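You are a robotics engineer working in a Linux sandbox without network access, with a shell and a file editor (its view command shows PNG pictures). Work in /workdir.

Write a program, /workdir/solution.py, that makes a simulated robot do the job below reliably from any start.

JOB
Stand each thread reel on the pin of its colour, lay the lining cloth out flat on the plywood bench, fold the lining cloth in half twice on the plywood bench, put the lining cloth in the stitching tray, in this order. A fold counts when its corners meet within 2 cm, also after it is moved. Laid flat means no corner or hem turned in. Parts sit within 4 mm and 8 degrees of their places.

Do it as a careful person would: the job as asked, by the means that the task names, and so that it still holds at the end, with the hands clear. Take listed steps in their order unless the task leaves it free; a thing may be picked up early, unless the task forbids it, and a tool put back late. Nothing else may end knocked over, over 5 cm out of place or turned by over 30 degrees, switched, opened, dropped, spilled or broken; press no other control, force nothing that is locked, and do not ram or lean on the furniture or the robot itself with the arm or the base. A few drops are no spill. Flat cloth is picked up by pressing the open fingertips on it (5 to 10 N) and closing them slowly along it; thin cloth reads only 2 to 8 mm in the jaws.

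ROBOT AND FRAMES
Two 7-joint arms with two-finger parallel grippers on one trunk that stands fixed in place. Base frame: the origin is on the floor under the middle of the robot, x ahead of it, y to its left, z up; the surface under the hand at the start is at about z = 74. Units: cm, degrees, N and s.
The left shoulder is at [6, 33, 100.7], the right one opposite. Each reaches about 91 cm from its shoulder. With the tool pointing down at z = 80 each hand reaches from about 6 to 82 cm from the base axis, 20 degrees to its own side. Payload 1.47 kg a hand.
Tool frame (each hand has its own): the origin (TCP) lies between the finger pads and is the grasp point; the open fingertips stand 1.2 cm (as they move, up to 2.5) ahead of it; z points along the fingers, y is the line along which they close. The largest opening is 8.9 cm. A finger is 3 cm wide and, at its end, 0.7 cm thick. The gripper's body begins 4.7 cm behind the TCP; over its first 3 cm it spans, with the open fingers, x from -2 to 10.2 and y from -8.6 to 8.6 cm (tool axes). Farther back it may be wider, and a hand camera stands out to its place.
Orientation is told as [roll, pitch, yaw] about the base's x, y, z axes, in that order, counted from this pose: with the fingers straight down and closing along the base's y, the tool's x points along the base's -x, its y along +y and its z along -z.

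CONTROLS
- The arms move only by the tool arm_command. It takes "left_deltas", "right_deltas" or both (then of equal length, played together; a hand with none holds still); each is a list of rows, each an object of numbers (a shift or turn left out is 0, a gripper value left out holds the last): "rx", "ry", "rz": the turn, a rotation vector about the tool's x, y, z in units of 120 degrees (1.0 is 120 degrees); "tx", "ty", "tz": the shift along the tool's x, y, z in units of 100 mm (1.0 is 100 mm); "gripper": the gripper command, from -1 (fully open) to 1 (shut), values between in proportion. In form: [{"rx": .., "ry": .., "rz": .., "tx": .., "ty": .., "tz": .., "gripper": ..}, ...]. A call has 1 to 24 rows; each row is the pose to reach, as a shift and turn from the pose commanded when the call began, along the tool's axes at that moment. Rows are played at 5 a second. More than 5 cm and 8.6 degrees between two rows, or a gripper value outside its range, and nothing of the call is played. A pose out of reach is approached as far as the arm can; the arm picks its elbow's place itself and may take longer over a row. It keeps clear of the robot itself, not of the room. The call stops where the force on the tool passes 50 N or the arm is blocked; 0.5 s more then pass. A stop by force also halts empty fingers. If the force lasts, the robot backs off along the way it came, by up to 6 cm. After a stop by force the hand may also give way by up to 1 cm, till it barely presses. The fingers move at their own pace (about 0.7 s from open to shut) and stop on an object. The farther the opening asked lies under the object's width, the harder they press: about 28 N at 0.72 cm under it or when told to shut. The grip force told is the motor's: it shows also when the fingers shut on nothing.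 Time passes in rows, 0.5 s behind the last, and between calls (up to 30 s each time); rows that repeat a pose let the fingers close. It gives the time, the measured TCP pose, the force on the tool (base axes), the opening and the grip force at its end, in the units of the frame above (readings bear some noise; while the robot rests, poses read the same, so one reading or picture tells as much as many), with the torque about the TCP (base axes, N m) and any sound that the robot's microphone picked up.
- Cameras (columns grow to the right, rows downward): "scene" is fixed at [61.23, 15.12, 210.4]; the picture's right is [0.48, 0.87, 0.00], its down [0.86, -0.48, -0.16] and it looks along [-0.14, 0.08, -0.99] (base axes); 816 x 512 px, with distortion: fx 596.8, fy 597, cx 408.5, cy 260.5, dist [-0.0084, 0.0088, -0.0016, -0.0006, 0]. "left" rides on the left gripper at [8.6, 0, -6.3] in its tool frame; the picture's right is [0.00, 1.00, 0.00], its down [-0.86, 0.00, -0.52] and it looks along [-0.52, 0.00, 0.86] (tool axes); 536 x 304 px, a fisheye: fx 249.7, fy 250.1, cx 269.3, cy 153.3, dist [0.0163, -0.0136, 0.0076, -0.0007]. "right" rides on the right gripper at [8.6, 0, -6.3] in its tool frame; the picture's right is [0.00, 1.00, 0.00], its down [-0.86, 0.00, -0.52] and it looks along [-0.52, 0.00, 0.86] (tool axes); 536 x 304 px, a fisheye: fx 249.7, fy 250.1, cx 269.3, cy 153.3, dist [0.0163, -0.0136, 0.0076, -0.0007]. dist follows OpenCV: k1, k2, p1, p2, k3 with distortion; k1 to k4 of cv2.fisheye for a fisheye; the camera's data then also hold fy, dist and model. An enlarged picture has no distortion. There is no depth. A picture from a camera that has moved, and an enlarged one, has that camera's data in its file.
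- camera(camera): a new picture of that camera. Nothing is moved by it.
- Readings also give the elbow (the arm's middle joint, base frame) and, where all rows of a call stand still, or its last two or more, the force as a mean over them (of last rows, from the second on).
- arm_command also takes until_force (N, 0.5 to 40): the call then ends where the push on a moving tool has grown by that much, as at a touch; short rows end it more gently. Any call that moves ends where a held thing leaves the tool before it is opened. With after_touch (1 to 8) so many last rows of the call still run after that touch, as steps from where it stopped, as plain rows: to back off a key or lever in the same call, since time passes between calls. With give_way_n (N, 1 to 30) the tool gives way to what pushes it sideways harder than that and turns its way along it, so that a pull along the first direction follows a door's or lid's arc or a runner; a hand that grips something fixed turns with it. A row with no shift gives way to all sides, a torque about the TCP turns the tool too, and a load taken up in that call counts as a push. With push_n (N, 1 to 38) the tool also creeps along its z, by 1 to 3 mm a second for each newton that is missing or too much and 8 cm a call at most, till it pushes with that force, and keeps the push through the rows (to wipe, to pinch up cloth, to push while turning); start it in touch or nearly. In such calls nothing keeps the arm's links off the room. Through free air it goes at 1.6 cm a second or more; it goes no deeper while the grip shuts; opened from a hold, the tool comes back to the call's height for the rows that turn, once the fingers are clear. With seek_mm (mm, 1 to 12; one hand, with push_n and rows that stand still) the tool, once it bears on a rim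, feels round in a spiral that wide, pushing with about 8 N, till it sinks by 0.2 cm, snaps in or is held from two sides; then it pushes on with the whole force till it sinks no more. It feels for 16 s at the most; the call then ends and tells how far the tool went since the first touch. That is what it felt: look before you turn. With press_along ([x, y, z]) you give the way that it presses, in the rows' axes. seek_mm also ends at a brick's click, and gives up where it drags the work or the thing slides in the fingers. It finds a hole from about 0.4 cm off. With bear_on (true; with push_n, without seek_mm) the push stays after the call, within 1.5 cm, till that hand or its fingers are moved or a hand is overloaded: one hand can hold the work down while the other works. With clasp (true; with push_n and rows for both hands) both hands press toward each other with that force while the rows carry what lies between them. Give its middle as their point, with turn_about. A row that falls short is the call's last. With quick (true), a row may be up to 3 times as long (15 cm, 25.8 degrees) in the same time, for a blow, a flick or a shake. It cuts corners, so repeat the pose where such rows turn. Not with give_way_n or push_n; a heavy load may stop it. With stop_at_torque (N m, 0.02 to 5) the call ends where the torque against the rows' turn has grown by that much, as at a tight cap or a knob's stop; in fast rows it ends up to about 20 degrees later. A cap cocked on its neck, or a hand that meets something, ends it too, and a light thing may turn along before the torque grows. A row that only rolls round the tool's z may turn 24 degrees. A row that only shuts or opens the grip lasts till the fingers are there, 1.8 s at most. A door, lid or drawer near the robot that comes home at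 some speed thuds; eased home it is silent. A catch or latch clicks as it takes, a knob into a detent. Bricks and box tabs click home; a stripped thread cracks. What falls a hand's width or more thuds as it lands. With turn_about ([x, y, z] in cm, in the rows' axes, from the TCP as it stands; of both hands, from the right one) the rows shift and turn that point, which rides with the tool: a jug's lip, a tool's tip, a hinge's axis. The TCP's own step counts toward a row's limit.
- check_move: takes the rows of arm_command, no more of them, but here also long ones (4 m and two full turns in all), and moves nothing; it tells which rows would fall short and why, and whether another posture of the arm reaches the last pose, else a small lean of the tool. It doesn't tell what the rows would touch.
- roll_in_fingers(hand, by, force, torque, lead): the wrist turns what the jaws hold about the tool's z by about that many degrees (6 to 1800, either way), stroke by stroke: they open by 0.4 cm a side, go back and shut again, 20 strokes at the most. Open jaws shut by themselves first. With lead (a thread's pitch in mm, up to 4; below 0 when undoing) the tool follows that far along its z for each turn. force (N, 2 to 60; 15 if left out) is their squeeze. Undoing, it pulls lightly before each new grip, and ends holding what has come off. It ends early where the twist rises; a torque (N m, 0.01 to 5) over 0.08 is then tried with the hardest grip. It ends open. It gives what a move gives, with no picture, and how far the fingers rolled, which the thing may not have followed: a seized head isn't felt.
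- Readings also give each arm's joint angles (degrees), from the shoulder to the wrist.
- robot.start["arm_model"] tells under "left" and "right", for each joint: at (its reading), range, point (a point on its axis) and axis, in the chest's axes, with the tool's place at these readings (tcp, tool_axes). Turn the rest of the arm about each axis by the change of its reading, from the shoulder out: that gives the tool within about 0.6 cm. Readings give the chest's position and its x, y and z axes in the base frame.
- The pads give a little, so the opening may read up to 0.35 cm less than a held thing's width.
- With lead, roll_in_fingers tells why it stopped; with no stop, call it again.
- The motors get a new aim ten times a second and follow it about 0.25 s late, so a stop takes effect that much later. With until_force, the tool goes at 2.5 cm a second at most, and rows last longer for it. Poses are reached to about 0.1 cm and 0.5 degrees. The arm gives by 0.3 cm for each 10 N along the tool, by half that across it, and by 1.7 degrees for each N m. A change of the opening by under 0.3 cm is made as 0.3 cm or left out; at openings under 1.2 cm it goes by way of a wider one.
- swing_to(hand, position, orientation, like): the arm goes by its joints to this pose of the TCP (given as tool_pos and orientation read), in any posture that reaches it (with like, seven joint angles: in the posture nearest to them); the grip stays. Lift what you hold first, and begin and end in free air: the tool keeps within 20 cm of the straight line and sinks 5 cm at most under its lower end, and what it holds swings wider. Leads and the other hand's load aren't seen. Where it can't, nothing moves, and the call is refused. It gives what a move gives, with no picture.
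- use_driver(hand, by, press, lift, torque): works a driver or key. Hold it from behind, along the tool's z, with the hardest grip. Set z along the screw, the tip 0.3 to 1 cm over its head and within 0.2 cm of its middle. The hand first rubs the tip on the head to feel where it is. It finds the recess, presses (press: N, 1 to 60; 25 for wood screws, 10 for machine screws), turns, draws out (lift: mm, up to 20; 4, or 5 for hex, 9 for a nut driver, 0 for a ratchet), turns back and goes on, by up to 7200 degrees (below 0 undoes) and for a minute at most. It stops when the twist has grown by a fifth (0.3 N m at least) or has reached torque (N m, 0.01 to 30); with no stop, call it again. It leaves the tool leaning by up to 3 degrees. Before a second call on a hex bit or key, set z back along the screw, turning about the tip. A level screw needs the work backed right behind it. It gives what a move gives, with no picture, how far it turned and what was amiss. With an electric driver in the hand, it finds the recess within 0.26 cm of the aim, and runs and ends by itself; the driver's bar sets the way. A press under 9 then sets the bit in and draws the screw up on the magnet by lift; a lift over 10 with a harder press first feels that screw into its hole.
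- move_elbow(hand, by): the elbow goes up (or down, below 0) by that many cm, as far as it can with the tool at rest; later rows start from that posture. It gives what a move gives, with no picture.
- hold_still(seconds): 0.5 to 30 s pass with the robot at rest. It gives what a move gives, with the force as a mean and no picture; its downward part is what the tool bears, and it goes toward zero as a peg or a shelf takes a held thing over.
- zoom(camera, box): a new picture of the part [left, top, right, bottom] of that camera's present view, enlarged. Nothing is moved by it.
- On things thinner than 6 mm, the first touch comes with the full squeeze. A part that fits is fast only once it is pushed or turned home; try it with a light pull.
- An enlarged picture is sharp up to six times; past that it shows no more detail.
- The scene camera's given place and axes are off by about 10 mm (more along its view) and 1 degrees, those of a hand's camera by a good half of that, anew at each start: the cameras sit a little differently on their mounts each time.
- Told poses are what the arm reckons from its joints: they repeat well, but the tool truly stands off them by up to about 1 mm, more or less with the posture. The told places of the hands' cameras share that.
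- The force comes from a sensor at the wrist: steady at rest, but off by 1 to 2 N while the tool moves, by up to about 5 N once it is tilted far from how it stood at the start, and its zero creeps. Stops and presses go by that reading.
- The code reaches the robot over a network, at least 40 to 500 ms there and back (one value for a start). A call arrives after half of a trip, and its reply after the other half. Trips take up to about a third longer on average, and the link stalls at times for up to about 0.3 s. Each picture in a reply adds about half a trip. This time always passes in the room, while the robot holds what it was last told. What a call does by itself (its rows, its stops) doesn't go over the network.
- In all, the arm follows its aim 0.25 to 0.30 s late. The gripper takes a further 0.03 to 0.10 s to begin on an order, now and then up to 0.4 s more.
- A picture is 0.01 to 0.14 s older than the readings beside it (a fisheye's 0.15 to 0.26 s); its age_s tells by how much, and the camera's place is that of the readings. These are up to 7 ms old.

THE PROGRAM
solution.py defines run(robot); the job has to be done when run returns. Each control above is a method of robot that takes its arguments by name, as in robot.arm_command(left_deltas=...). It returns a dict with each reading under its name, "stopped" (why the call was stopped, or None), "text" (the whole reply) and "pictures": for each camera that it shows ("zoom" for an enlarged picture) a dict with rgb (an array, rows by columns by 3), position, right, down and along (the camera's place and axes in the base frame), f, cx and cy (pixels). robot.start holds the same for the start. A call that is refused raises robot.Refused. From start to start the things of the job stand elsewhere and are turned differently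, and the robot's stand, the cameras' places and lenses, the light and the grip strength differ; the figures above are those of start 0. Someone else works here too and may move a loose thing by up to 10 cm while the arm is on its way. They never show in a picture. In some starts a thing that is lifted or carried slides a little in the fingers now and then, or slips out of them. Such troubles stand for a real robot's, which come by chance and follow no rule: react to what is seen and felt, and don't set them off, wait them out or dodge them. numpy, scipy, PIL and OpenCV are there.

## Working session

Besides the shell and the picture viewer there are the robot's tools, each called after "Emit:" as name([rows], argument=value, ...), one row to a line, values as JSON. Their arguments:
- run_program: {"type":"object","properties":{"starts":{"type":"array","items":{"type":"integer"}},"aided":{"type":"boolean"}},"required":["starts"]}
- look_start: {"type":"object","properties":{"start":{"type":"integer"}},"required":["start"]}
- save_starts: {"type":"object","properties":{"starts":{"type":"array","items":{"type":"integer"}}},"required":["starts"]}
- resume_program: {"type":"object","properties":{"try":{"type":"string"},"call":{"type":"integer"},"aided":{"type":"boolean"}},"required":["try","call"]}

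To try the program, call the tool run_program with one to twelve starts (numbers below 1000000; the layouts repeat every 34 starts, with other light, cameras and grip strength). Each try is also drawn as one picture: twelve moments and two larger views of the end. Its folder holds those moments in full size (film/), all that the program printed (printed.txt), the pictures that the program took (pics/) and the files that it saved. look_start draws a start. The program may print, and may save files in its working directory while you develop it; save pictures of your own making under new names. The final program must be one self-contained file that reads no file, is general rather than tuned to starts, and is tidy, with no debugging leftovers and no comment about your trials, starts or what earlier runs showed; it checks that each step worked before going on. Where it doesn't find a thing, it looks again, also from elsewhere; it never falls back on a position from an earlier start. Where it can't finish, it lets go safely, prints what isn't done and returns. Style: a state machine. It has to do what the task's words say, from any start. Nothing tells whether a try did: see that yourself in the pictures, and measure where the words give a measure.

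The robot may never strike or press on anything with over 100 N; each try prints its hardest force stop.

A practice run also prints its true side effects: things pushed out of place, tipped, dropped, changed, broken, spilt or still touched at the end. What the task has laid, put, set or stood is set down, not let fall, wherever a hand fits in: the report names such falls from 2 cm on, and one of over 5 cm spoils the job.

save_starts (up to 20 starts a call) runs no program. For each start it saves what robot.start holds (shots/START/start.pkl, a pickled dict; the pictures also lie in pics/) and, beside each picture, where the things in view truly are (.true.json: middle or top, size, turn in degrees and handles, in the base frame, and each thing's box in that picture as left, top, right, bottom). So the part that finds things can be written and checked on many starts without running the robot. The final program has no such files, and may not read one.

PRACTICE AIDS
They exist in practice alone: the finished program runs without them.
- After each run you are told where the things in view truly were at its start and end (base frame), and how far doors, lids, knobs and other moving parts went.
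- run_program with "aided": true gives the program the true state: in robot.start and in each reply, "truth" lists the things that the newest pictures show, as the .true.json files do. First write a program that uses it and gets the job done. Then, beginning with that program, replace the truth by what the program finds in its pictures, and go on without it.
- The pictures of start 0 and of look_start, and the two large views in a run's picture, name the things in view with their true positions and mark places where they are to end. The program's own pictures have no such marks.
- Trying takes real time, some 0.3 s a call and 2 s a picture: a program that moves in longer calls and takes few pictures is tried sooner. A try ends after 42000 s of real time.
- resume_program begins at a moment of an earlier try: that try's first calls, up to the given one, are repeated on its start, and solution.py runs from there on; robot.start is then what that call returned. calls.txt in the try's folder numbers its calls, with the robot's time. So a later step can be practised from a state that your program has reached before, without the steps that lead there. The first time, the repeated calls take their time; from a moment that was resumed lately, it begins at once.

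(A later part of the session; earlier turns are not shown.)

```bash
cd /workdir; for s in 32 37; do awk '/STATE fold_again/{f=1} f' runs/074_start$s/log.txt | grep -v camera | cut -c1-230 | head -75; echo ======; done
```

```text
STATE fold_again
  #165 [381.8s real 829 cpu 13] swing  L [37.58 45.53 91.  ] h8 l[-0. -1.] w3.48 F[-0.3 -0.4  0.4] T[0.03 0.07 0.  ] dq 35 off 0.7
  #166 [383.0s real 830 cpu 13] arm_c  L [37.56 45.61 83.3 ] h8 l[ 0. -2.] w5.88 F[-0.5 -0.2  0.6] T[0.03 0.1  0.  ]
      C 26.8,45.7,74.3 31.9,8.3,74.1 32.1,8.4,74.2 26.9,45.3,74.4 0.51 74.7
  #167 [385.9s real 832 cpu 13] arm_c {'until_force': 15.0} L [37.54 45.61 77.91] h8 l[ 1. -2.] w5.88 F[-0.3 -0.1  0.4] T[0.01 0.05 0.  ]
      C 26.8,45.7,74.3 31.9,8.3,74.1 32.1,8.4,74.2 26.9,45.3,74.4 0.51 74.7
  #168 [387.4s real 835 cpu 13] arm_c  L [37.63 45.58 76.29] h8 l[ 0. -1.] w5.92 F[-2.1 -0.8  5. ] T[ 0.2   0.08 -0.05]
      C 26.8,45.7,74.3 31.9,8.3,74.1 32.1,8.4,74.2 26.9,45.3,74.4 0.51 74.7
  #169 [388.4s real 838 cpu 13] arm_c  L [37.69 45.67 76.22] h8 l[ 0. -0.] w6.07 F[-6.2 -2.1 19.3] T[ 0.38 -0.06 -0.12]
      C 26.8,45.7,74.3 31.9,8.3,74.1 32.1,8.4,74.2 26.9,45.3,74.4 0.51 74.7
  #170 [392.4s real 867 cpu 13] arm_c  L [37.96 42.71 76.65] h8 l[ 0. -2.] w0.41 F[-0.5  0.5  0.2] T[-0.08  0.07  0.  ]
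      C 28.5,45.8,74.1 31.8,9.0,74.1 32.0,9.1,74.2 28.4,45.4,74.2 0.47 76.3
  PINCH left spot [37.98 42.61] in -82 ridge False open 5.9 F 20.0 h8 lean [0. 0.] -> w 0.41
  #171 [396.5s real 900 cpu 13] arm_c  L [41.81 16.05 79.9 ] h9 l[-0. -0.] w0.41 F[-0.7 -0.1  0.1] T[-0.01  0.1   0.  ]
      C 33.7,19.6,74.4 31.8,9.0,74.1 32.0,9.1,74.2 33.2,19.6,75.5 0.26 79.3
  #172 [398.8s real 919 cpu 13] arm_c {'until_force': 15.0} L [42.2  13.84 77.16] h9 l[-0.  0.] w0.44 F[-0.6  1.3  2. ] T[-0.05  0.07  0.01]
      C 32.2,16.4,74.5 31.8,9.0,74.1 32.0,9.1,74.2 32.3,16.1,75.4 0.25 76.7
  #173 [401.2s real 936 cpu 13] arm_c  L [42.22 13.76 77.18] h9 l[0. 0.] w2.96 F[-0.6  0.   0.3] T[-0.01  0.09  0.01]
      C 32.6,9.6,76.7 31.8,9.0,74.1 32.0,9.1,74.2 32.9,8.6,76.3 0.26 76.8
  #174 [403.8s real 949 cpu 13] arm_c  L [42.07 13.81 91.02] h9 l[0. 0.] w2.96 F[-0.8  0.2 -0.2] T[-0.05  0.1   0.01]
      C 32.5,8.5,75.0 31.8,9.0,74.1 31.9,9.1,74.2 32.7,8.0,74.5 0.26 75.7
STATE look_at_cloth
  #175 [406.0s real 950 cpu 13] swing  L [ 20.88  59.02 101.03] h45 l[0. 0.] w2.96 F[-0.7 -0.2  0. ] T[-0.06  0.1   0.01] dq 59 off 1.8
  #177 zoom scene
  MISFIT 21.65 15.75 0.49 bare 1.6
  LOOK #177 area 410 sides [19.04 21.35 18.53 21.79] uneven 0.4 folds 1 stuck 0 (0.26, [[32.5, 8.5, 75.0], [31.8, 9.0, 74.1], [31.9, 9.1, 74.2], [32.7, 8.0, 74.5]])
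STATE square_up
STATE look_at_cloth
  #179 zoom scene
  MISFIT 21.66 15.76 0.49 bare 1.6
  LOOK #179 area 410 sides [19.04 21.34 18.53 21.8 ] uneven 0.4 folds 2 stuck 0 (0.26, [[32.5, 8.5, 75.0], [31.8, 9.0, 74.1], [31.9, 9.1, 74.2], [32.7, 8.0, 74.5]])
STATE push_to_edge
  #180 [416.4s real 965 cpu 19] swing  L [49.01 20.2  91.03] h-82 l[-7. -1.] w2.96 F[-0.8  0.   0.3] T[0.12 0.01 0.01] dq 66 off 7.5
  #181 [417.6s real 966 cpu 19] arm_c  L [48.98 20.44 82.95] h-82 l[-7. -1.] w8.44 F[-0.5  0.   0.1] T[0.08 0.01 0.01]
      C 32.5,8.5,75.0 31.8,9.0,74.1 31.9,9.1,74.2 32.7,8.0,74.5 0.26 75.7
  #182 [420.5s real 968 cpu 19] arm_c {'until_force': 15.0} L [48.92 20.35 77.78] h-82 l[-7. -1.] w8.44 F[-0.8 -0.3  0. ] T[ 0.12 -0.04  0.  ]
      C 32.5,8.5,75.0 31.8,9.0,74.1 31.9,9.1,74.2 32.7,8.0,74.5 0.26 75.7
  #183 [421.9s real 969 cpu 19] arm_c  L [49.1  20.3  75.99] h-82 l[-7. -1.] w8.44 F[-0.8  0.   2.1] T[ 0.14 -0.03 -0.01]
      C 32.5,8.5,75.0 31.8,9.0,74.1 31.9,9.1,74.2 32.7,8.0,74.5 0.26 75.7
  #184 [425.6s real 980 cpu 19] arm_c  L [39.15 18.88 75.95] h-82 l[-7. -1.] w8.47 F[0.2 1.1 3.2] T[ 0.25  0.02 -0.01]
      C 25.6,6.9,74.9 24.9,7.4,74.1 25.1,7.5,74.2 25.8,6.4,74.5 0.25 75.8
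  #185 [428.0s real 985 cpu 19] arm_c  L [39.27 18.92 90.95] h-82 l[-7. -1.] w8.44 F[-0.8  0.3  0. ] T[0.12 0.06 0.01]
      C 25.6,6.9,74.9 24.9,7.4,74.1 25.1,7.5,74.2 25.8,6.4,74.5 0.26 75.6
STATE look_at_cloth
  #186 [430.4s real 987 cpu 19] swing  L [ 20.97  59.01 101.05] h45 l[-0.  0.] w8.44 F[-0.6 -0.1 -0.2] T[-0.04  0.08  0.01] dq 68 off 2.0
  #188 zoom scene
  MISFIT 21.62 15.72 0.67 bare -3.5
  LOOK #188 area 409 sides [19.22 21.38 18.37 21.66] uneven 0.5 folds 2 stuck 0 (0.26, [[25.6, 6.9, 74.9], [24.9, 7.4, 74.1], [25.1, 7.5, 74.2], [25.8, 6.4, 74.5]])
STATE push_to_edge
STATE put_in_tray
  #189 [434.6s real 991 cpu 19] swing  R [ 47.81 -31.85  97.48] h25 l[  8. -10.] w3.48 F[-0.3  0.4  0.4] T[-0.04  0.01  0.  ] dq 64 off 0.9
  #190 [437.6s real 993 cpu 19] swing  R [24.88 15.73 91.05] h101 l[18. 11.] w3.48 F[-0.3  0.4  0.6] T[ 0.01 -0.06 -0.  ] dq 63 off 3.7
  #191 [439.6s real 994 cpu 19] arm_c  R [24.6  15.77 82.57] h101 l[18. 11.] w4.48 F[-0.3  0.4  0.2] T[-0.02 -0.05 -0.01]
      C 25.6,6.9,74.9 24.9,7.4,74.1 25.1,7.5,74.2 25.8,6.4,74.5 0.26 75.6
  #192 [442.5s real 996 cpu 19] arm_c {'until_force': 15.0} R [24.14 15.4  77.39] h101 l[18. 11.] w4.48 F[-0.3  0.5  0.7] T[ 0.   -0.08 -0.01]
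      C 25.6,6.9,74.9 24.9,7.4,74.1 25.1,7.5,74.2 25.8,6.4,74.5 0.26 75.6
  #193 [443.9s real 998 cpu 19] arm_c  R [24.74 15.88 75.74] h101 l[18. 11.] w4.48 F[-1.2 -0.5  5.2] T[-0.11 -0.19  0.  ]
      C 25.6,7.0,75.0 24.9,7.4,74.1 25.1,7.5,74.2 25.8,6.4,74.6 0.26 75.6
  #194 [459.7s real 1078 cpu 19] arm_c  R [26.9  16.04 77.11] h101 l[-1.  7.] w0.44 F[-1.   0.7  1.8] T[-0.02 -0.08 -0.01]
      C 26.8,7.6,76.5 25.5,8.2,74.8 26.1,8.1,75.7 26.8,7.0,75.9 0.24 76.8
  PINCH right spot [27.54 16.54] in 11 ridge True open 4.51052457977236 F 6.0 h101 lean [-1.  7.] -> w 0.44
  TRAIL hands 1 dir 7 run 24 right [ 60.24 -13.02  75.68] h97 l[-1.  7.]
  #195 [465.3s real 1116 cpu 20] arm_c  R [ 36.16 -13.9   96.74] h98 l[-1.  7.] w0.37 F[-0.3  0.8  0.2] T[-0.03 -0.13 -0.01]
      C 40.9,-20.4,94.3 32.9,-20.6,94.7 34.2,-21.2,95.1 40.8,-21.3,93.7 0.07 96.2
  #196 [467.7s real 1125 cpu 20] arm_c  R [ 36.14 -16.29  96.21] h97 l[-1.  7.] w0.37 F[0.  0.7 0. ] T[ 0.01 -0.11 -0.01]
      C 41.0,-22.7,93.8 32.3,-22.4,94.2 33.5,-23.1,94.5 40.8,-23.6,93.2 0.08 95.7
  #197 [471.7s real 1142 cpu 20] arm_c  R [ 57.98 -13.6   81.19] h97 l[-1.  7.] w0.37 F[-0.3  0.5  0.1] T[-0.04 -0.09 -0.02]
      C 61.3,-21.1,78.3 53.5,-14.0,78.2 57.0,-21.5,79.6 61.0,-21.9,77.9 0.22 80.7
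  #198 [474.1s real 1152 cpu 20] arm_c {'until_force': 15.0} R [ 60.35 -13.3   78.37] h97 l[-1.  7.] w0.44 F[0.  0.  4.8] T[-0.01 -0.07 -0.  ]
      C 62.7,-21.5,76.3 55.9,-13.7,74.9 61.6,-21.3,77.4 62.6,-22.1,76.1 0.24 78.6
  #199 [476.3s real 1164 cpu 20] arm_c  R [ 61.83 -13.06  77.64] h97 l[-1.  7.] w5.0 F[-0.5  0.4  0.1] T[-0.08 -0.07 -0.01]
      C 63.4,-21.4,74.7 54.8,-14.9,75.5 63.1,-21.3,75.7 62.9,-22.3,74.7 0.26 77.8
  #200 [478.5s real 1172 cpu 20] arm_c  R [ 61.98 -13.09  90.9 ] h97 l[-1.  7.] w5.0 F[-0.3  1.2 -0.6] T[-0.02 -0.17 -0.01]
      C 63.4,-21.5,74.7 55.1,-14.8,74.9 63.1,-21.3,75.7 62.9,-22.3,74.7 0.26 76.5
STATE look_at_cloth
======
STATE fold_again
  #193 [417.1s real 773 cpu 19] swing  L [36.88 29.01 90.96] h-1 l[-0. -1.] w3.47 F[ 0.  -0.3 -0.4] T[ 0.03 -0.01 -0.02] dq 35 off 0.4
  #194 [418.2s real 774 cpu 19] arm_c  L [36.88 29.03 83.2 ] h-1 l[-0. -2.] w5.89 F[ 0.  -0.1 -0.3] T[ 0.02 -0.02 -0.02]
      C 26.3,30.7,74.1 26.3,-7.0,74.1 26.3,-7.5,74.2 26.3,30.2,74.2 0.52 74.5
  #195 [420.9s real 775 cpu 19] arm_c {'until_force': 15.0} L [36.96 28.96 78.03] h-1 l[-0. -1.] w5.89 F[-0.2 -0.3  0. ] T[ 0.04  0.01 -0.02]
      C 26.3,30.7,74.1 26.3,-7.0,74.1 26.3,-7.5,74.2 26.3,30.2,74.2 0.52 74.5
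  #196 [422.2s real 777 cpu 19] arm_c  L [36.88 29.01 76.22] h-1 l[ 0. -1.] w5.91 F[-1.  -0.1  3.9] T[ 0.12 -0.08 -0.04]
      C 26.3,30.7,74.1 26.3,-7.0,74.1 26.3,-7.5,74.2 26.3,30.2,74.2 0.52 74.5
  #197 [423.2s real 780 cpu 19] arm_c  L [36.9  29.04 76.12] h-1 l[ 0. -1.] w6.12 F[-6.3  1.  18.9] T[ 0.09 -0.28 -0.08]
      C 26.3,30.7,74.1 26.3,-7.0,74.1 26.3,-7.5,74.2 26.3,30.2,74.2 0.52 74.5
  #198 [427.1s real 801 cpu 19] arm_c  L [36.82 26.12 76.67] h-1 l[ 0. -3.] w0.48 F[ 0.1 -0.4  0.3] T[ 0.05  0.01 -0.03]
      C 27.8,30.8,74.1 26.3,-6.3,74.1 26.3,-6.8,74.1 27.9,30.2,74.3 0.48 76.2
  PINCH left spot [36.83 26.01] in -91 ridge False open 5.9 F 20.0 h-1 lean [ 0. -0.] -> w 0.48
  #199 [431.0s real 833 cpu 19] arm_c  L [37.01 -1.   79.85] h1 l[-0.  0.] w0.48 F[ 0.  -0.2 -0.3] T[-0.   -0.   -0.02]
      C 29.4,3.4,74.5 26.3,-6.3,74.1 26.3,-6.8,74.1 28.7,3.5,75.8 0.26 79.4
  #200 [433.1s real 858 cpu 19] arm_c {'until_force': 15.0} L [37.05 -3.16 77.21] h1 l[-0.  0.] w0.48 F[-0.3  0.3  0.8] T[ 0.03  0.05 -0.01]
      C 27.8,1.1,74.5 26.3,-6.3,74.1 26.2,-6.8,74.1 27.6,0.7,75.3 0.25 76.8
  #201 [435.2s real 874 cpu 19] arm_c  L [37.02 -3.25 77.11] h1 l[0. 0.] w3.04 F[-0.2 -0.4  0.2] T[ 0.07  0.03 -0.01]
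      C 26.9,-6.0,76.9 26.3,-6.3,74.1 26.3,-6.8,74.1 27.0,-6.6,76.7 0.25 76.9
  #202 [437.5s real 882 cpu 19] arm_c  L [37.07 -3.23 91.06] h1 l[0. 0.] w3.04 F[-0.2 -0.3  0.2] T[ 0.05  0.03 -0.01]
      C 26.7,-6.9,74.9 26.3,-6.3,74.1 26.2,-6.8,74.2 26.7,-7.5,74.2 0.26 75.7
STATE look_at_cloth
  #203 [440.6s real 884 cpu 19] swing  L [32.07 47.95 94.99] h15 l[-0.  0.] w3.04 F[ 0.1 -0.4  0. ] T[ 0.05  0.   -0.02] dq 67 off 1.2
  #205 zoom scene
  MISFIT 21.53 15.63 0.86 bare 4.2
  LOOK #205 area 419 sides [19.41 21.47 18.8  21.97] uneven 0.4 folds 1 stuck 0 (0.26, [[26.7, -6.9, 74.9], [26.3, -6.3, 74.1], [26.2, -6.8, 74.2], [26.7, -7.5, 74.2]])
STATE square_up
  #206 [444.4s real 889 cpu 19] swing  L [37.4  -9.36 91.03] h-89 l[ 0. -7.] w3.04 F[-0.3 -0.2  0.1] T[ 0.05 -0.03 -0.02] dq 80 off 1.3
  #207 [445.5s real 890 cpu 19] arm_c  L [37.48 -9.33 82.67] h-89 l[ 0. -7.] w7.96 F[ 0.  -0.6  0. ] T[ 0.02 -0.07 -0.02]
      C 26.7,-6.9,74.9 26.3,-6.3,74.1 26.2,-6.8,74.2 26.7,-7.5,74.2 0.26 75.7
  #208 [448.3s real 892 cpu 19] arm_c {'until_force': 15.0} L [37.4  -9.39 77.51] h-89 l[ 0. -7.] w7.96 F[-0.4 -0.4  0.1] T[ 0.05 -0.06 -0.01]
      C 26.7,-6.9,74.9 26.3,-6.3,74.1 26.2,-6.8,74.2 26.7,-7.5,74.2 0.26 75.7
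  #209 [449.6s real 893 cpu 19] arm_c  L [37.41 -9.38 75.72] h-89 l[ 0. -7.] w8.0 F[ 0.  -0.3  2.4] T[ 0.   -0.1  -0.02]
      C 26.7,-6.9,74.9 26.3,-6.3,74.1 26.2,-6.8,74.2 26.7,-7.5,74.2 0.26 75.7
  #210 [452.1s real 908 cpu 19] arm_c  L [37.27 -5.6  75.74] h-89 l[ 0. -7.] w8.0 F[-0.3 -2.8  3.5] T[-0.08 -0.05 -0.13]
      C 26.6,-4.5,74.6 26.3,-4.3,74.1 26.3,-4.8,74.2 26.9,-5.1,74.2 0.26 75.3
  #211 [454.4s real 916 cpu 19] arm_c  L [37.32 -5.51 90.72] h-89 l[ 0. -7.] w7.96 F[ 0.   0.  -0.1] T[ 0.    0.01 -0.02]
      C 26.5,-4.2,75.0 26.3,-4.2,74.1 26.2,-4.6,74.2 26.5,-4.8,74.2 0.26 75.2
STATE look_at_cloth
  #212 [457.0s real 918 cpu 19] swing  L [31.97 47.98 94.92] h15 l[-0.  0.] w7.96 F[ 0.1 -0.3 -0.3] T[ 0.04  0.   -0.02] dq 74 off 1.1
  #214 zoom scene
  MISFIT 21.30 15.40 0.52 bare 5.6
  LOOK #214 area 410 sides [18.89 21.7  18.15 22.02] uneven 0.2 folds 2 stuck 0 (0.26, [[26.5, -4.2, 75.0], [26.3, -4.2, 74.1], [26.2, -4.6, 74.2], [26.5, -4.8, 74.2]])
STATE push_to_edge
  #215 [460.9s real 923 cpu 19] swing  L [44.56  5.15 91.05] h-89 l[-7. -0.] w7.96 F[-0.2 -0.2 -0.1] T[ 0.02 -0.02 -0.02] dq 62 off 0.7
  #216 [462.0s real 924 cpu 19] arm_c  L [44.55  5.08 82.98] h-89 l[-7. -0.] w8.35 F[-0.5 -0.5  0.2] T[ 0.08 -0.08 -0.02]
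      C 26.5,-4.2,75.0 26.3,-4.2,74.1 26.2,-4.6,74.2 26.5,-4.8,74.2 0.26 75.2
  #217 [464.9s real 926 cpu 19] arm_c {'until_force': 15.0} L [44.52  5.1  77.77] h-89 l[-7. -0.] w8.35 F[ 0.  -0.1 -0.2] T[-0.01 -0.01 -0.02]
      C 26.5,-4.2,75.0 26.3,-4.2,74.1 26.2,-4.6,74.2 26.5,-4.8,74.2 0.26 75.2
  #218 [466.2s real 927 cpu 19] arm_c  L [44.57  5.14 75.97] h-89 l[-7. -0.] w8.35 F[-0.7  0.   1.9] T[ 0.1  -0.07 -0.06]
      C 26.5,-4.2,75.0 26.3,-4.2,74.1 26.2,-4.6,74.2 26.5,-4.8,74.2 0.26 75.2
  #219 [469.7s real 945 cpu 19] arm_c  L [34.7   4.97 75.93] h-89 l[-7. -0.] w8.39 F[1.8 0.5 2.7] T[ 0.13 -0.04 -0.05]
      C 20.0,-5.1,74.9 19.7,-5.0,74.1 19.7,-5.4,74.2 20.0,-5.6,74.2 0.25 75.9
  #220 [471.4s real 951 cpu 19] arm_c  L [34.62  4.87 90.88] h-89 l[-7. -0.] w8.35 F[ 0.2  0.1 -0.5] T[-0.03  0.02 -0.02]
      C 20.0,-5.1,74.9 19.7,-5.0,74.1 19.7,-5.4,74.2 20.0,-5.6,74.2 0.26 75.2
STATE look_at_cloth
  #221 [473.5s real 953 cpu 19] swing  L [32.   48.11 95.  ] h15 l[ 0. -0.] w8.35 F[-0.1 -0.3  0.1] T[ 0.03  0.03 -0.02] dq 65 off 1.0
  #223 zoom scene
  MISFIT 21.33 15.43 0.75 bare -1.5
  LOOK #223 area 413 sides [19.3  21.67 18.28 21.78] uneven 0.4 folds 2 stuck 0 (0.26, [[20.0, -5.1, 74.9], [19.7, -5.0, 74.1], [19.7, -5.4, 74.2], [20.0, -5.6, 74.2]])
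STATE push_to_edge
STATE put_in_tray
  #224 [476.6s real 957 cpu 20] swing  R [ 41.32 -31.62  96.28] h22 l[  4. -12.] w3.47 F[-0.3  0.  -0.1] T[-0.03  0.03 -0.  ] dq 67 off 0.6
  #225 [479.0s real 959 cpu 20] swing  R [20.07  4.14 90.96] h93 l[20.  1.] w3.47 F[ 0.2  0.8 -0.2] T[ 0.02 -0.13 -0.02] dq 68 off 0.7
  #226 [480.3s real 960 cpu 20] arm_c  R [20.16  4.08 82.43] h94 l[20.  1.] w4.49 F[ 0.2  1.3 -0.1] T[ 0.03 -0.19 -0.02]
      C 20.0,-5.1,74.9 19.7,-5.0,74.1 19.7,-5.4,74.2 20.0,-5.6,74.2 0.26 75.2
  #227 [483.3s real 962 cpu 20] arm_c {'until_force': 15.0} R [19.5   4.11 77.25] h94 l[20.  1.] w4.49 F[0.2 1.  0.1] T[ 0.04 -0.17 -0.01]
      C 20.0,-5.1,74.9 19.7,-5.0,74.1 19.7,-5.4,74.2 20.0,-5.6,74.2 0.26 75.2
  #228 [484.6s real 967 cpu 20] arm_c  R [20.28  4.18 75.58] h94 l[20.  1.] w4.55 F[-1.1 -0.3  6.2] T[-0.19 -0.19  0.01]
      C 20.0,-4.9,75.0 19.7,-5.0,74.1 19.7,-5.4,74.2 20.0,-5.6,74.2 0.26 75.2
  #229 [491.3s real 1008 cpu 20] arm_c  R [22.45  4.39 77.17] h94 l[-0.  0.] w0.71 F[-2.   0.   6.1] T[ 0.01 -0.02  0.01]
      C 21.6,-4.6,76.5 20.3,-4.5,75.7 20.3,-5.0,75.8 20.4,-5.1,75.8 0.25 77.2
  PINCH right spot [23.07  4.31] in 4 ridge True open 4.51052457977236 F 6.0 h94 lean [-0.  0.] -> w 0.71
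  TRAIL hands 1 dir 22 run 24 right [ 63.98 -29.7   75.74] h112 l[19.  7.]
  #230 [496.8s real 1040 cpu 20] arm_c  R [ 38.31 -26.78  96.62] h106 l[-0. -0.] w0.37 F[0.2 0.4 0.1] T[ 0.05 -0.06  0.  ]
======
```

```bash
cd /workdir/dev; cat lk.py; ls ../runs/074_start32 ../runs/074_start32/film ../runs/074_start32/pics | head -80
```

```text
"""lk.py NNN start#n ... : pictures of looks"""
from lib import *
from PIL import Image
args=[a for a in sys.argv[2:] if '=' not in a]; kw=dict(a.split('=') for a in sys.argv[2:] if '=' in a)
S=int(kw.get('size',330)); C=int(kw.get('cols',6)); ims=[]; VV={}
for a in args:
    st,n=a.split('#'); V=VV.get(st) or VV.setdefault(st,run_views(f'{sys.argv[1]}_start{st}'))
    n=max(k for k in V.ns if k<=int(n) and V.J[k]['control']=='zoom' and V.J[k]['args']['camera']=='scene'); v=V[n]
    g=Grid((15,-70),(105,70),.5); P=g.points(74.2); P=P[largest_patch(cloth_share(v.tones_at(P))>.5)][:,:2]
    c=(P.min(0)+P.max(0))/2; h=(P.max(0)-P.min(0)).max()/2+2
    g=Grid(c-h,c+h,2*h/S); px=np.nan_to_num(v.pixels(g.points(74.2)),nan=-5).astype(np.float32)
    im=cv2.remap(v.rgb,px,None,cv2.INTER_LINEAR)[:S,:S].copy()
    for t in V.J[n].get('truth',[]):
        if t['name']=='lining cloth':
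            for p in t['own_corners']: cv2.circle(im,tuple(((np.array(p[:2])-g.low)/g.cell).astype(int)[::-1].tolist()),3,(0,255,255),1)
    im=np.ascontiguousarray(im[::-1,::-1]); cv2.putText(im,a,(S//2-30,S//2),0,.5,(255,255,255),1); ims.append(im)
while len(ims)%C: ims.append(ims[0]*0)
Image.fromarray(np.vstack([np.hstack(ims[i:i+C]) for i in range(0,len(ims),C)])).save('/workdir/tmp/a.png')
../runs/074_start32:
calib.json
calls.txt
film
film.png
joints.jsonl
log.txt
pics
printed.txt
solution.py

../runs/074_start32/film:
00_0s.png
01_24s.png
02_53s.png
03_77s.png
04_111s.png
05_142s.png
06_196s.png
07_243s.png
08_327s.png
09_401s.png
10_460s.png
11_482s.png

../runs/074_start32/pics:
000_left.json
000_left.png
000_right.json
000_right.png
000_scene.json
000_scene.png
002_right.json
002_right.png
005_right.json
005_right.png
007_right.json
007_right.png
010_right.json
010_right.png
017_left.json
017_left.png
019_left.json
019_left.png
022_left.json
022_left.png
024_left.json
024_left.png
027_scene.json
027_scene.png
028_scene.json
028_scene.png
029_zoom.json
029_zoom.png
056_scene.json
056_scene.png
057_zoom.json
057_zoom.png
083_scene.json
083_scene.png
084_zoom.json
084_zoom.png
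098_scene.json
098_scene.png
099_zoom.json
099_zoom.png
122_scene.json
122_scene.png
123_zoom.json
123_zoom.png
138_scene.json
138_scene.png
139_zoom.json
139_zoom.png
176_scene.json
176_scene.png
177_zoom.json
177_zoom.png
197_scene.json
197_scene.png
```

```bash
cd /workdir/dev; python lk.py 074 32#177 32#188 32#203 37#223 37#239 5#216 5#225 5#235 9#135 9#153 9#167 65#347 65#392 65#406 18#205 18#218 18#244 12#312 12#321 27#269 27#280 23#385 23#397 65#201 size=300 cols=6
```

```text
(no output)
```

View /workdir/tmp/a.png

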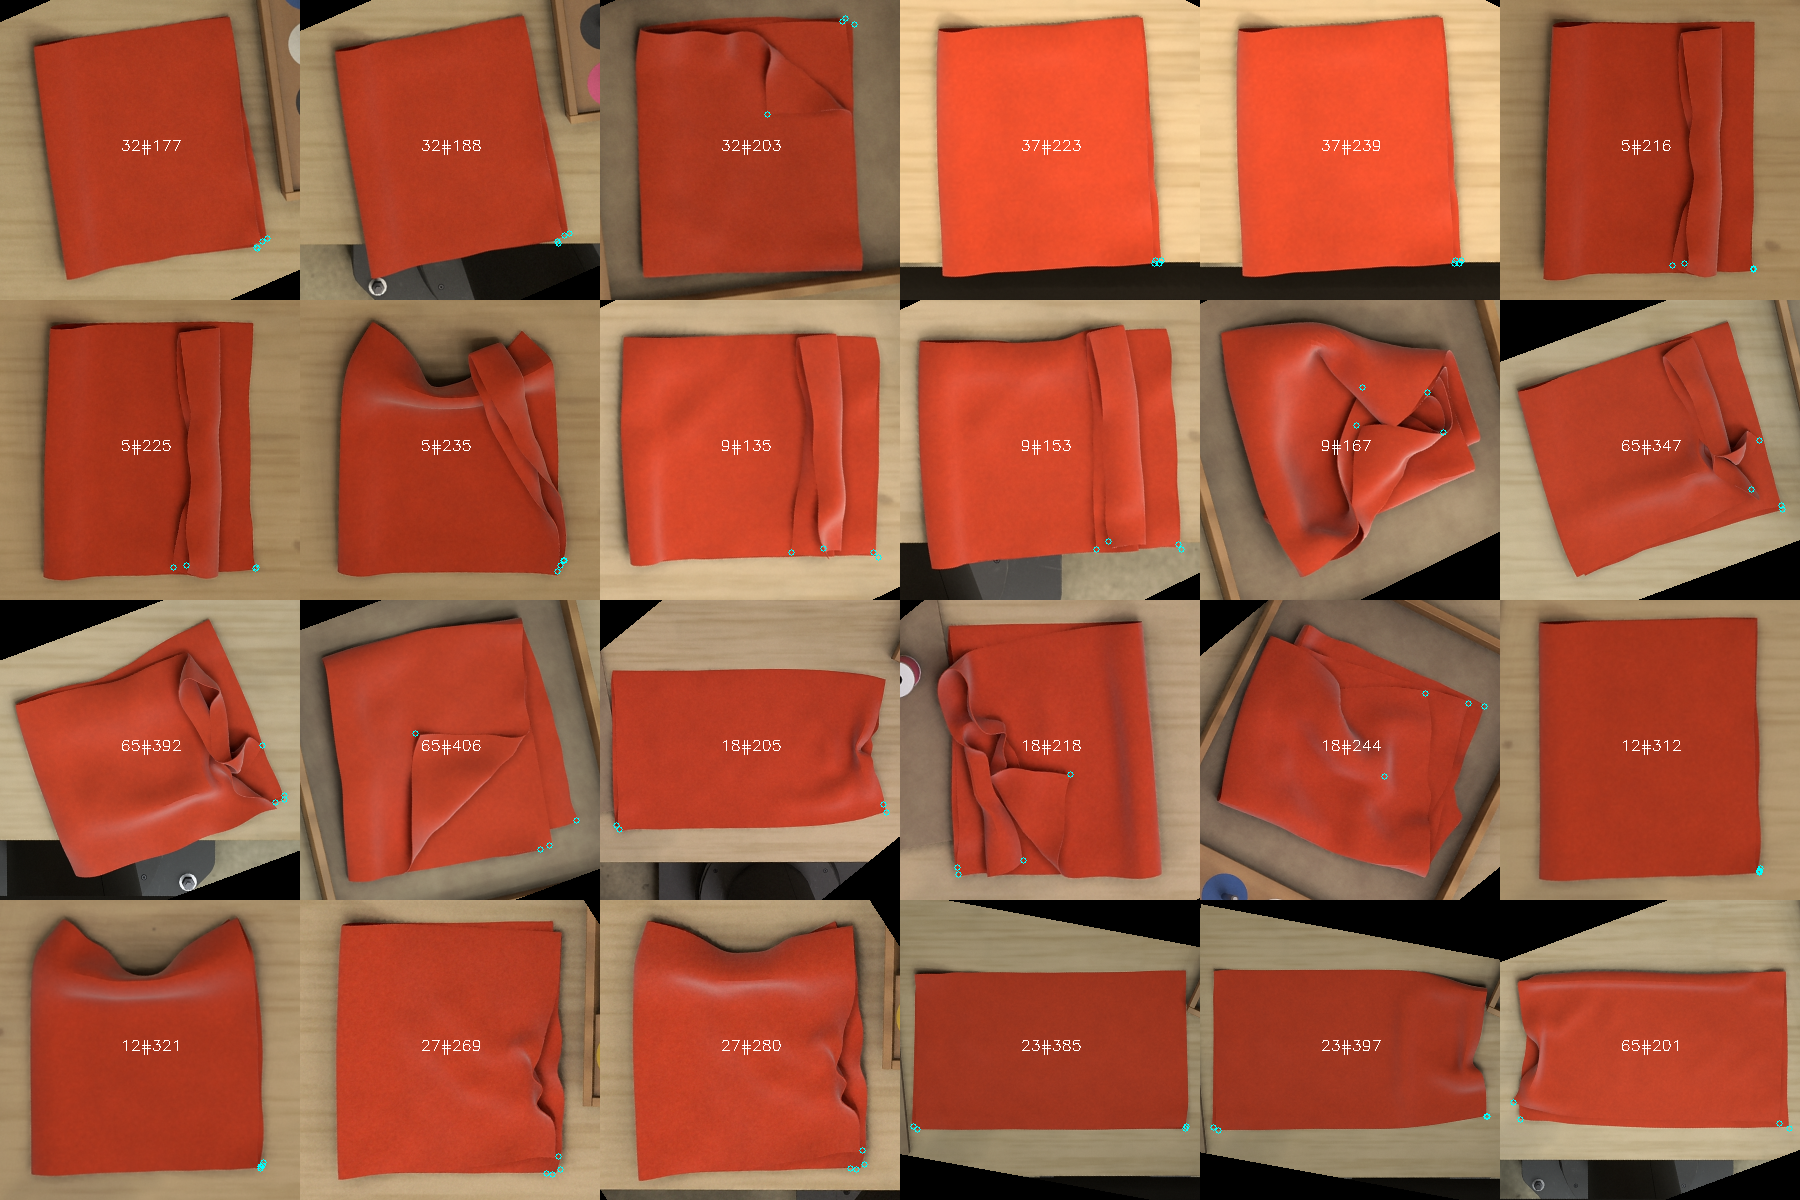

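```bash
cd /workdir; ls -lt exp | head -40 | awk '{print $5,$8,$9}' | tr '\n' ';'; echo; ls old; ls runs | sed 's/_start/ /' | awk '{a[$1]=a[$1]" "$2} END{for(k in a) print k":"a[k]}' | sort | tail -42 | cut -c1-70 | tr '\n' ';'; echo; cat dev/z.sh dev/last.sh dev/moment.py; cat exp/v5.py
```

```text
  ;362 23:02 x12.py;82 22:59 q.py;1185 22:59 v7.py;5817 22:45 res.py;864 22:30 v6.py;359 22:20 v5.py;375 22:13 v4.py;218 22:00 v3.py;3490 22:00 slib.py;686 21:52 v2.py;442 21:42 v1.py;3444 07:35 wlib.py;148 07:35 w4.py;2734 07:35 olib.py;127 07:13 w3.py;5201 07:13 plib.py;2424 07:06 w2.py;1095 06:23 w1.py;555 04:27 x11.py;4404 04:20 dbg.py;1575 04:06 z11.py;2433 04:01 z8.py;1642 03:57 z10.py;1435 03:47 z9.py;1542 03:32 z7.py;473 03:27 z6.py;1152 03:23 z5.py;1921 03:18 zlib.py;340 03:14 z2.py;340 03:01 z4.py;1273 02:56 z3.py;1471 02:23 z1.py;826 01:04 x10.py;933 23:55 x9.py;863 22:46 x8.py;1153 21:43 x7.py;2176 21:10 y9.py;3363 21:01 y8.py;2302 20:56 y7.py;
exp1
src1
src_008
src_010
src_014
src_015
src_016
src_032
src_033
src_036
src_054
src_055
src_056
src_073
033: 37 41 42 44 47 50 54 57 60 65 66 68;034: 37 41 42 44 46 47 54 60 63 65 77 93;035: 37 41 42 44 46 47 54 57 60 65 77 93;036: 54;037: 54;038: 54;039: 54;040: 54;041: 54;042: 54;043: 54;044: 54;045: 54;046: 54;047: 54;048: 54;049: 54;050: 54;051: 54;052: 54;053: 54;054: 54;055: 1 10 11 12 2 3 4 5 6 7 8 9;056: 1 10 11 12 13 2 3 4 6 7 8 9;057: 54;058: 54;059: 54;060: 54;061: 54;062: 54;063: 54;064: 54;065: 54;066: 54;067: 54;068: 54;069: 54;070: 54;071: 54;072: 3;073: 3;074: 12 18 23 27 30 32 34 37 49 5 65 9;
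#!/bin/bash
cd /workdir; echo "Q=dict($2)" > exp/q.py; ./build.sh exp/dbg.py exp/res.py exp/wlib.py exp/slib.py exp/q.py exp/$1.py
#!/bin/bash
cd /workdir; d=$(ls -d runs/* | tail -1); echo $d $(date +%H:%M); grep -E "PINCH|LOOK|SETB|CRASH|Error|NOTE" $d/log.txt | sed -E 's/(uneven \S+ folds \S+).*/\1/' | cut -c1-230 | uniq | tail -${1:-12}; cp $d/sheet.png tmp/a.png
"""moment.py NNN_startS call : adds a moment to exp/res.py"""
import sys,json
run,n=sys.argv[1],int(sys.argv[2]); D='/workdir/runs/'+run
M=json.load(open(D+'/calib.json')); J=[json.loads(l) for l in open(D+'/joints.jsonl')]
M['t']=[j['time_s'] for j in J if j['n']<=n and 'time_s' in j][-1]
s=open('/workdir/exp/res.py').read(); open('/workdir/exp/res.py','w').write(s.replace('class _Proxy:',f"MOMENTS['{run}:{n}']={M}\nclass _Proxy:",1)); print(M['t'])
def experiment(name,j):
    j.folds=2; j.place.seated=set(); P['gates']=(.9,2.,3.,3.); P.update(Q)
    look(j,'packet'); R=j.push_routes(np.array([0,9.]),True); j.slide(R); nxt=look(j,'aside')
    for n in range(5):
        if nxt is None or nxt==j.lift_cloth: break
        tag=nxt.__name__; nxt=j.enter(nxt)
        if nxt==j.look_at_cloth: nxt=look(j,tag)
```

```bash
cd /workdir; for f in $(ls -tr exp/*.py | tail -32); do echo "== $f: $(grep -m2 -E '^(#|\"\"\")' $f | cut -c1-170 | tr '\n' ' ')"; done; grep -h -B6 -A3 'SETBACK stopped in row 3' runs/074_start5/log.txt runs/074_start32/log.txt | cut -c1-260 | head -40
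```

```text
== exp/z1.py: 
== exp/z3.py: 
== exp/z4.py: 
== exp/z2.py: 
== exp/zlib.py: 
== exp/z5.py: 
== exp/z6.py: 
== exp/z7.py: 
== exp/z9.py: 
== exp/z10.py: 
== exp/z8.py: 
== exp/z11.py: 
== exp/dbg.py: 
== exp/x11.py: 
== exp/w1.py: 
== exp/w2.py: 
== exp/plib.py: 
== exp/w3.py: 
== exp/olib.py: 
== exp/w4.py: 
== exp/wlib.py: 
== exp/v1.py: 
== exp/v2.py: 
== exp/slib.py: 
== exp/v3.py: 
== exp/v4.py: 
== exp/v5.py: 
== exp/v6.py: 
== exp/res.py: 
== exp/v7.py: 
== exp/q.py: 
== exp/x12.py: 
      C 54.1,-7.5,74.1 23.6,-6.1,77.5 19.3,32.2,74.3 56.1,29.5,74.1 0.83 77.8
  #114 [251.3s real 567 cpu 11] arm_c  L [64.78 11.47 75.65] h-3 l[ 0. -0.] w7.9 F[-2.9 -0.1  8.2] T[ 0.01 -0.02  0.01]
      C 61.0,-9.0,74.1 35.9,-4.8,77.6 31.7,32.1,74.4 68.4,28.3,74.1 0.82 77.6
  #115 [252.6s real 573 cpu 11] arm_c  L [64.82 11.71 84.74] h-3 l[-0.  0.] w8.03 F[-0.4  0.1 -0.5] T[ 0.    0.05 -0.  ]
        stopped in row 3 (left hand): the held thing left the tool; the commanded pose is now the measured one
      C 61.0,-9.0,74.1 35.9,-4.8,77.6 31.7,32.2,74.4 68.4,28.3,74.1 0.82 77.6
SETBACK stopped in row 3 (left hand): the held thing left the tool; the commanded pose is now the measured one
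STATE recover_cloth
  #116 [255.3s real 575 cpu 11] arm_c  L [64.79 11.66 84.75] h-3 l[-0.  0.] w5.52 F[ 0.1 -0.3  0. ] T[ 0.05 -0.01 -0.  ] R [ 20.98 -58.98 101.02] h-45 l[0. 0.] w5.42 F[0.3 0.  0.4] T[-0.05 -0.05 -0.01]
      C 61.0,-9.0,74.1 35.9,-4.8,77.6 31.7,32.2,74.4 68.4,28.3,74.1 0.82 77.6
--
      C 64.5,49.0,74.1 59.7,23.0,74.1 25.0,11.4,74.1 23.4,45.9,71.3 0.88 77.2
  #70 [156.2s real 346 cpu 10] arm_c  L [69.47 33.75 75.56] h2 l[0. 0.] w7.96 F[-2.8 -0.2  7.8] T[0.09 0.04 0.01]
      C 72.0,48.5,74.1 66.0,23.1,74.1 31.2,10.6,74.1 28.7,47.2,74.1 0.89 77.1
  #71 [157.6s real 348 cpu 10] arm_c  L [69.29 33.75 83.7 ] h2 l[-0.  0.] w8.07 F[-0.2 -0.8 -0.4] T[0.13 0.   0.01]
        stopped in row 3 (left hand): the held thing left the tool; the commanded pose is now the measured one
      C 72.0,48.5,74.1 65.9,23.0,74.1 31.2,10.6,74.1 28.7,47.2,74.1 0.89 77.1
SETBACK stopped in row 3 (left hand): the held thing left the tool; the commanded pose is now the measured one
STATE recover_cloth
  #72 [160.1s real 350 cpu 10] arm_c  L [69.3  33.77 83.59] h2 l[-0.  0.] w5.48 F[ 0.  -0.4 -0.1] T[ 0.06 -0.01 -0.  ] R [ 21.02 -59.01 101.02] h-45 l[-0.  0.] w5.48 F[-0.1  0.5  0.2] T[-0.02  0.05  0.01]
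      C 72.0,48.5,74.1 65.9,23.0,74.1 31.2,10.6,74.1 28.7,47.2,74.1 0.89 77.1grep: warning: stray \ before "
grep: warning: stray \ before "
grep: warning: stray \ before "
grep: warning: stray \ before "
grep: warning: stray \ before "
grep: warning: stray \ before "
grep: warning: stray \ before "
grep: warning: stray \ before "
grep: warning: stray \ before "
grep: warning: stray \ before "
grep: warning: stray \ before "
grep: warning: stray \ before "
grep: warning: stray \ before "
grep: warning: stray \ before "
grep: warning: stray \ before "
grep: warning: stray \ before "
grep: warning: stray \ before "
grep: warning: stray \ before "
grep: warning: stray \ before "
grep: warning: stray \ before "
grep: warning: stray \ before "
grep: warning: stray \ before "
grep: warning: stray \ before "
grep: warning: stray \ before "
grep: warning: stray \ before "
grep: warning: stray \ before "
grep: warning: stray \ before "
grep: warning: stray \ before "
grep: warning: stray \ before "
grep: warning: stray \ before "
grep: warning: stray \ before "
grep: warning: stray \ before "
grep: warning: stray \ before "
grep: warning: stray \ before "
grep: warning: stray \ before "
grep: warning: stray \ before "
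grep: warning: stray \ before "
grep: warning: stray \ before "
grep: warning: stray \ before "
grep: warning: stray \ before "
grep: warning: stray \ before "
grep: warning: stray \ before "
grep: warning: stray \ before "
grep: warning: stray \ before "
grep: warning: stray \ before "
grep: warning: stray \ before "
grep: warning: stray \ before "
grep: warning: stray \ before "
grep: warning: stray \ before "
grep: warning: stray \ before "
grep: warning: stray \ before "
grep: warning: stray \ before "
grep: warning: stray \ before "
grep: warning: stray \ before "
grep: warning: stray \ before "
grep: warning: stray \ before "
grep: warning: stray \ before "
grep: warning: stray \ before "
grep: warning: stray \ before "
grep: warning: stray \ before "
grep: warning: stray \ before "
grep: warning: stray \ before "
grep: warning: stray \ before "
grep: warning: stray \ before "
grep: warning: stray \ before "
grep: warning: stray \ before "
grep: warning: stray \ before "
grep: warning: stray \ before "
grep: warning: stray \ before "
grep: warning: stray \ before "
grep: warning: stray \ before "
grep: warning: stray \ before "
grep: warning: stray \ before "
grep: warning: stray \ before "
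grep: warning: stray \ before "
grep: warning: stray \ before "
grep: warning: stray \ before "
grep: warning: stray \ before "
grep: warning: stray \ before "
grep: warning: stray \ before "
grep: warning: stray \ before "
grep: warning: stray \ before "
grep: warning: stray \ before "
grep: warning: stray \ before "
grep: warning: stray \ before "
grep: warning: stray \ before "
grep: warning: stray \ before "
grep: warning: stray \ before "
grep: warning: stray \ before "
grep: warning: stray \ before "
grep: warning: stray \ before "
grep: warning: stray \ before "
grep: warning: stray \ before "
grep: warning: stray \ before "
grep: warning: stray \ before "
grep: warning: stray \ before "
```

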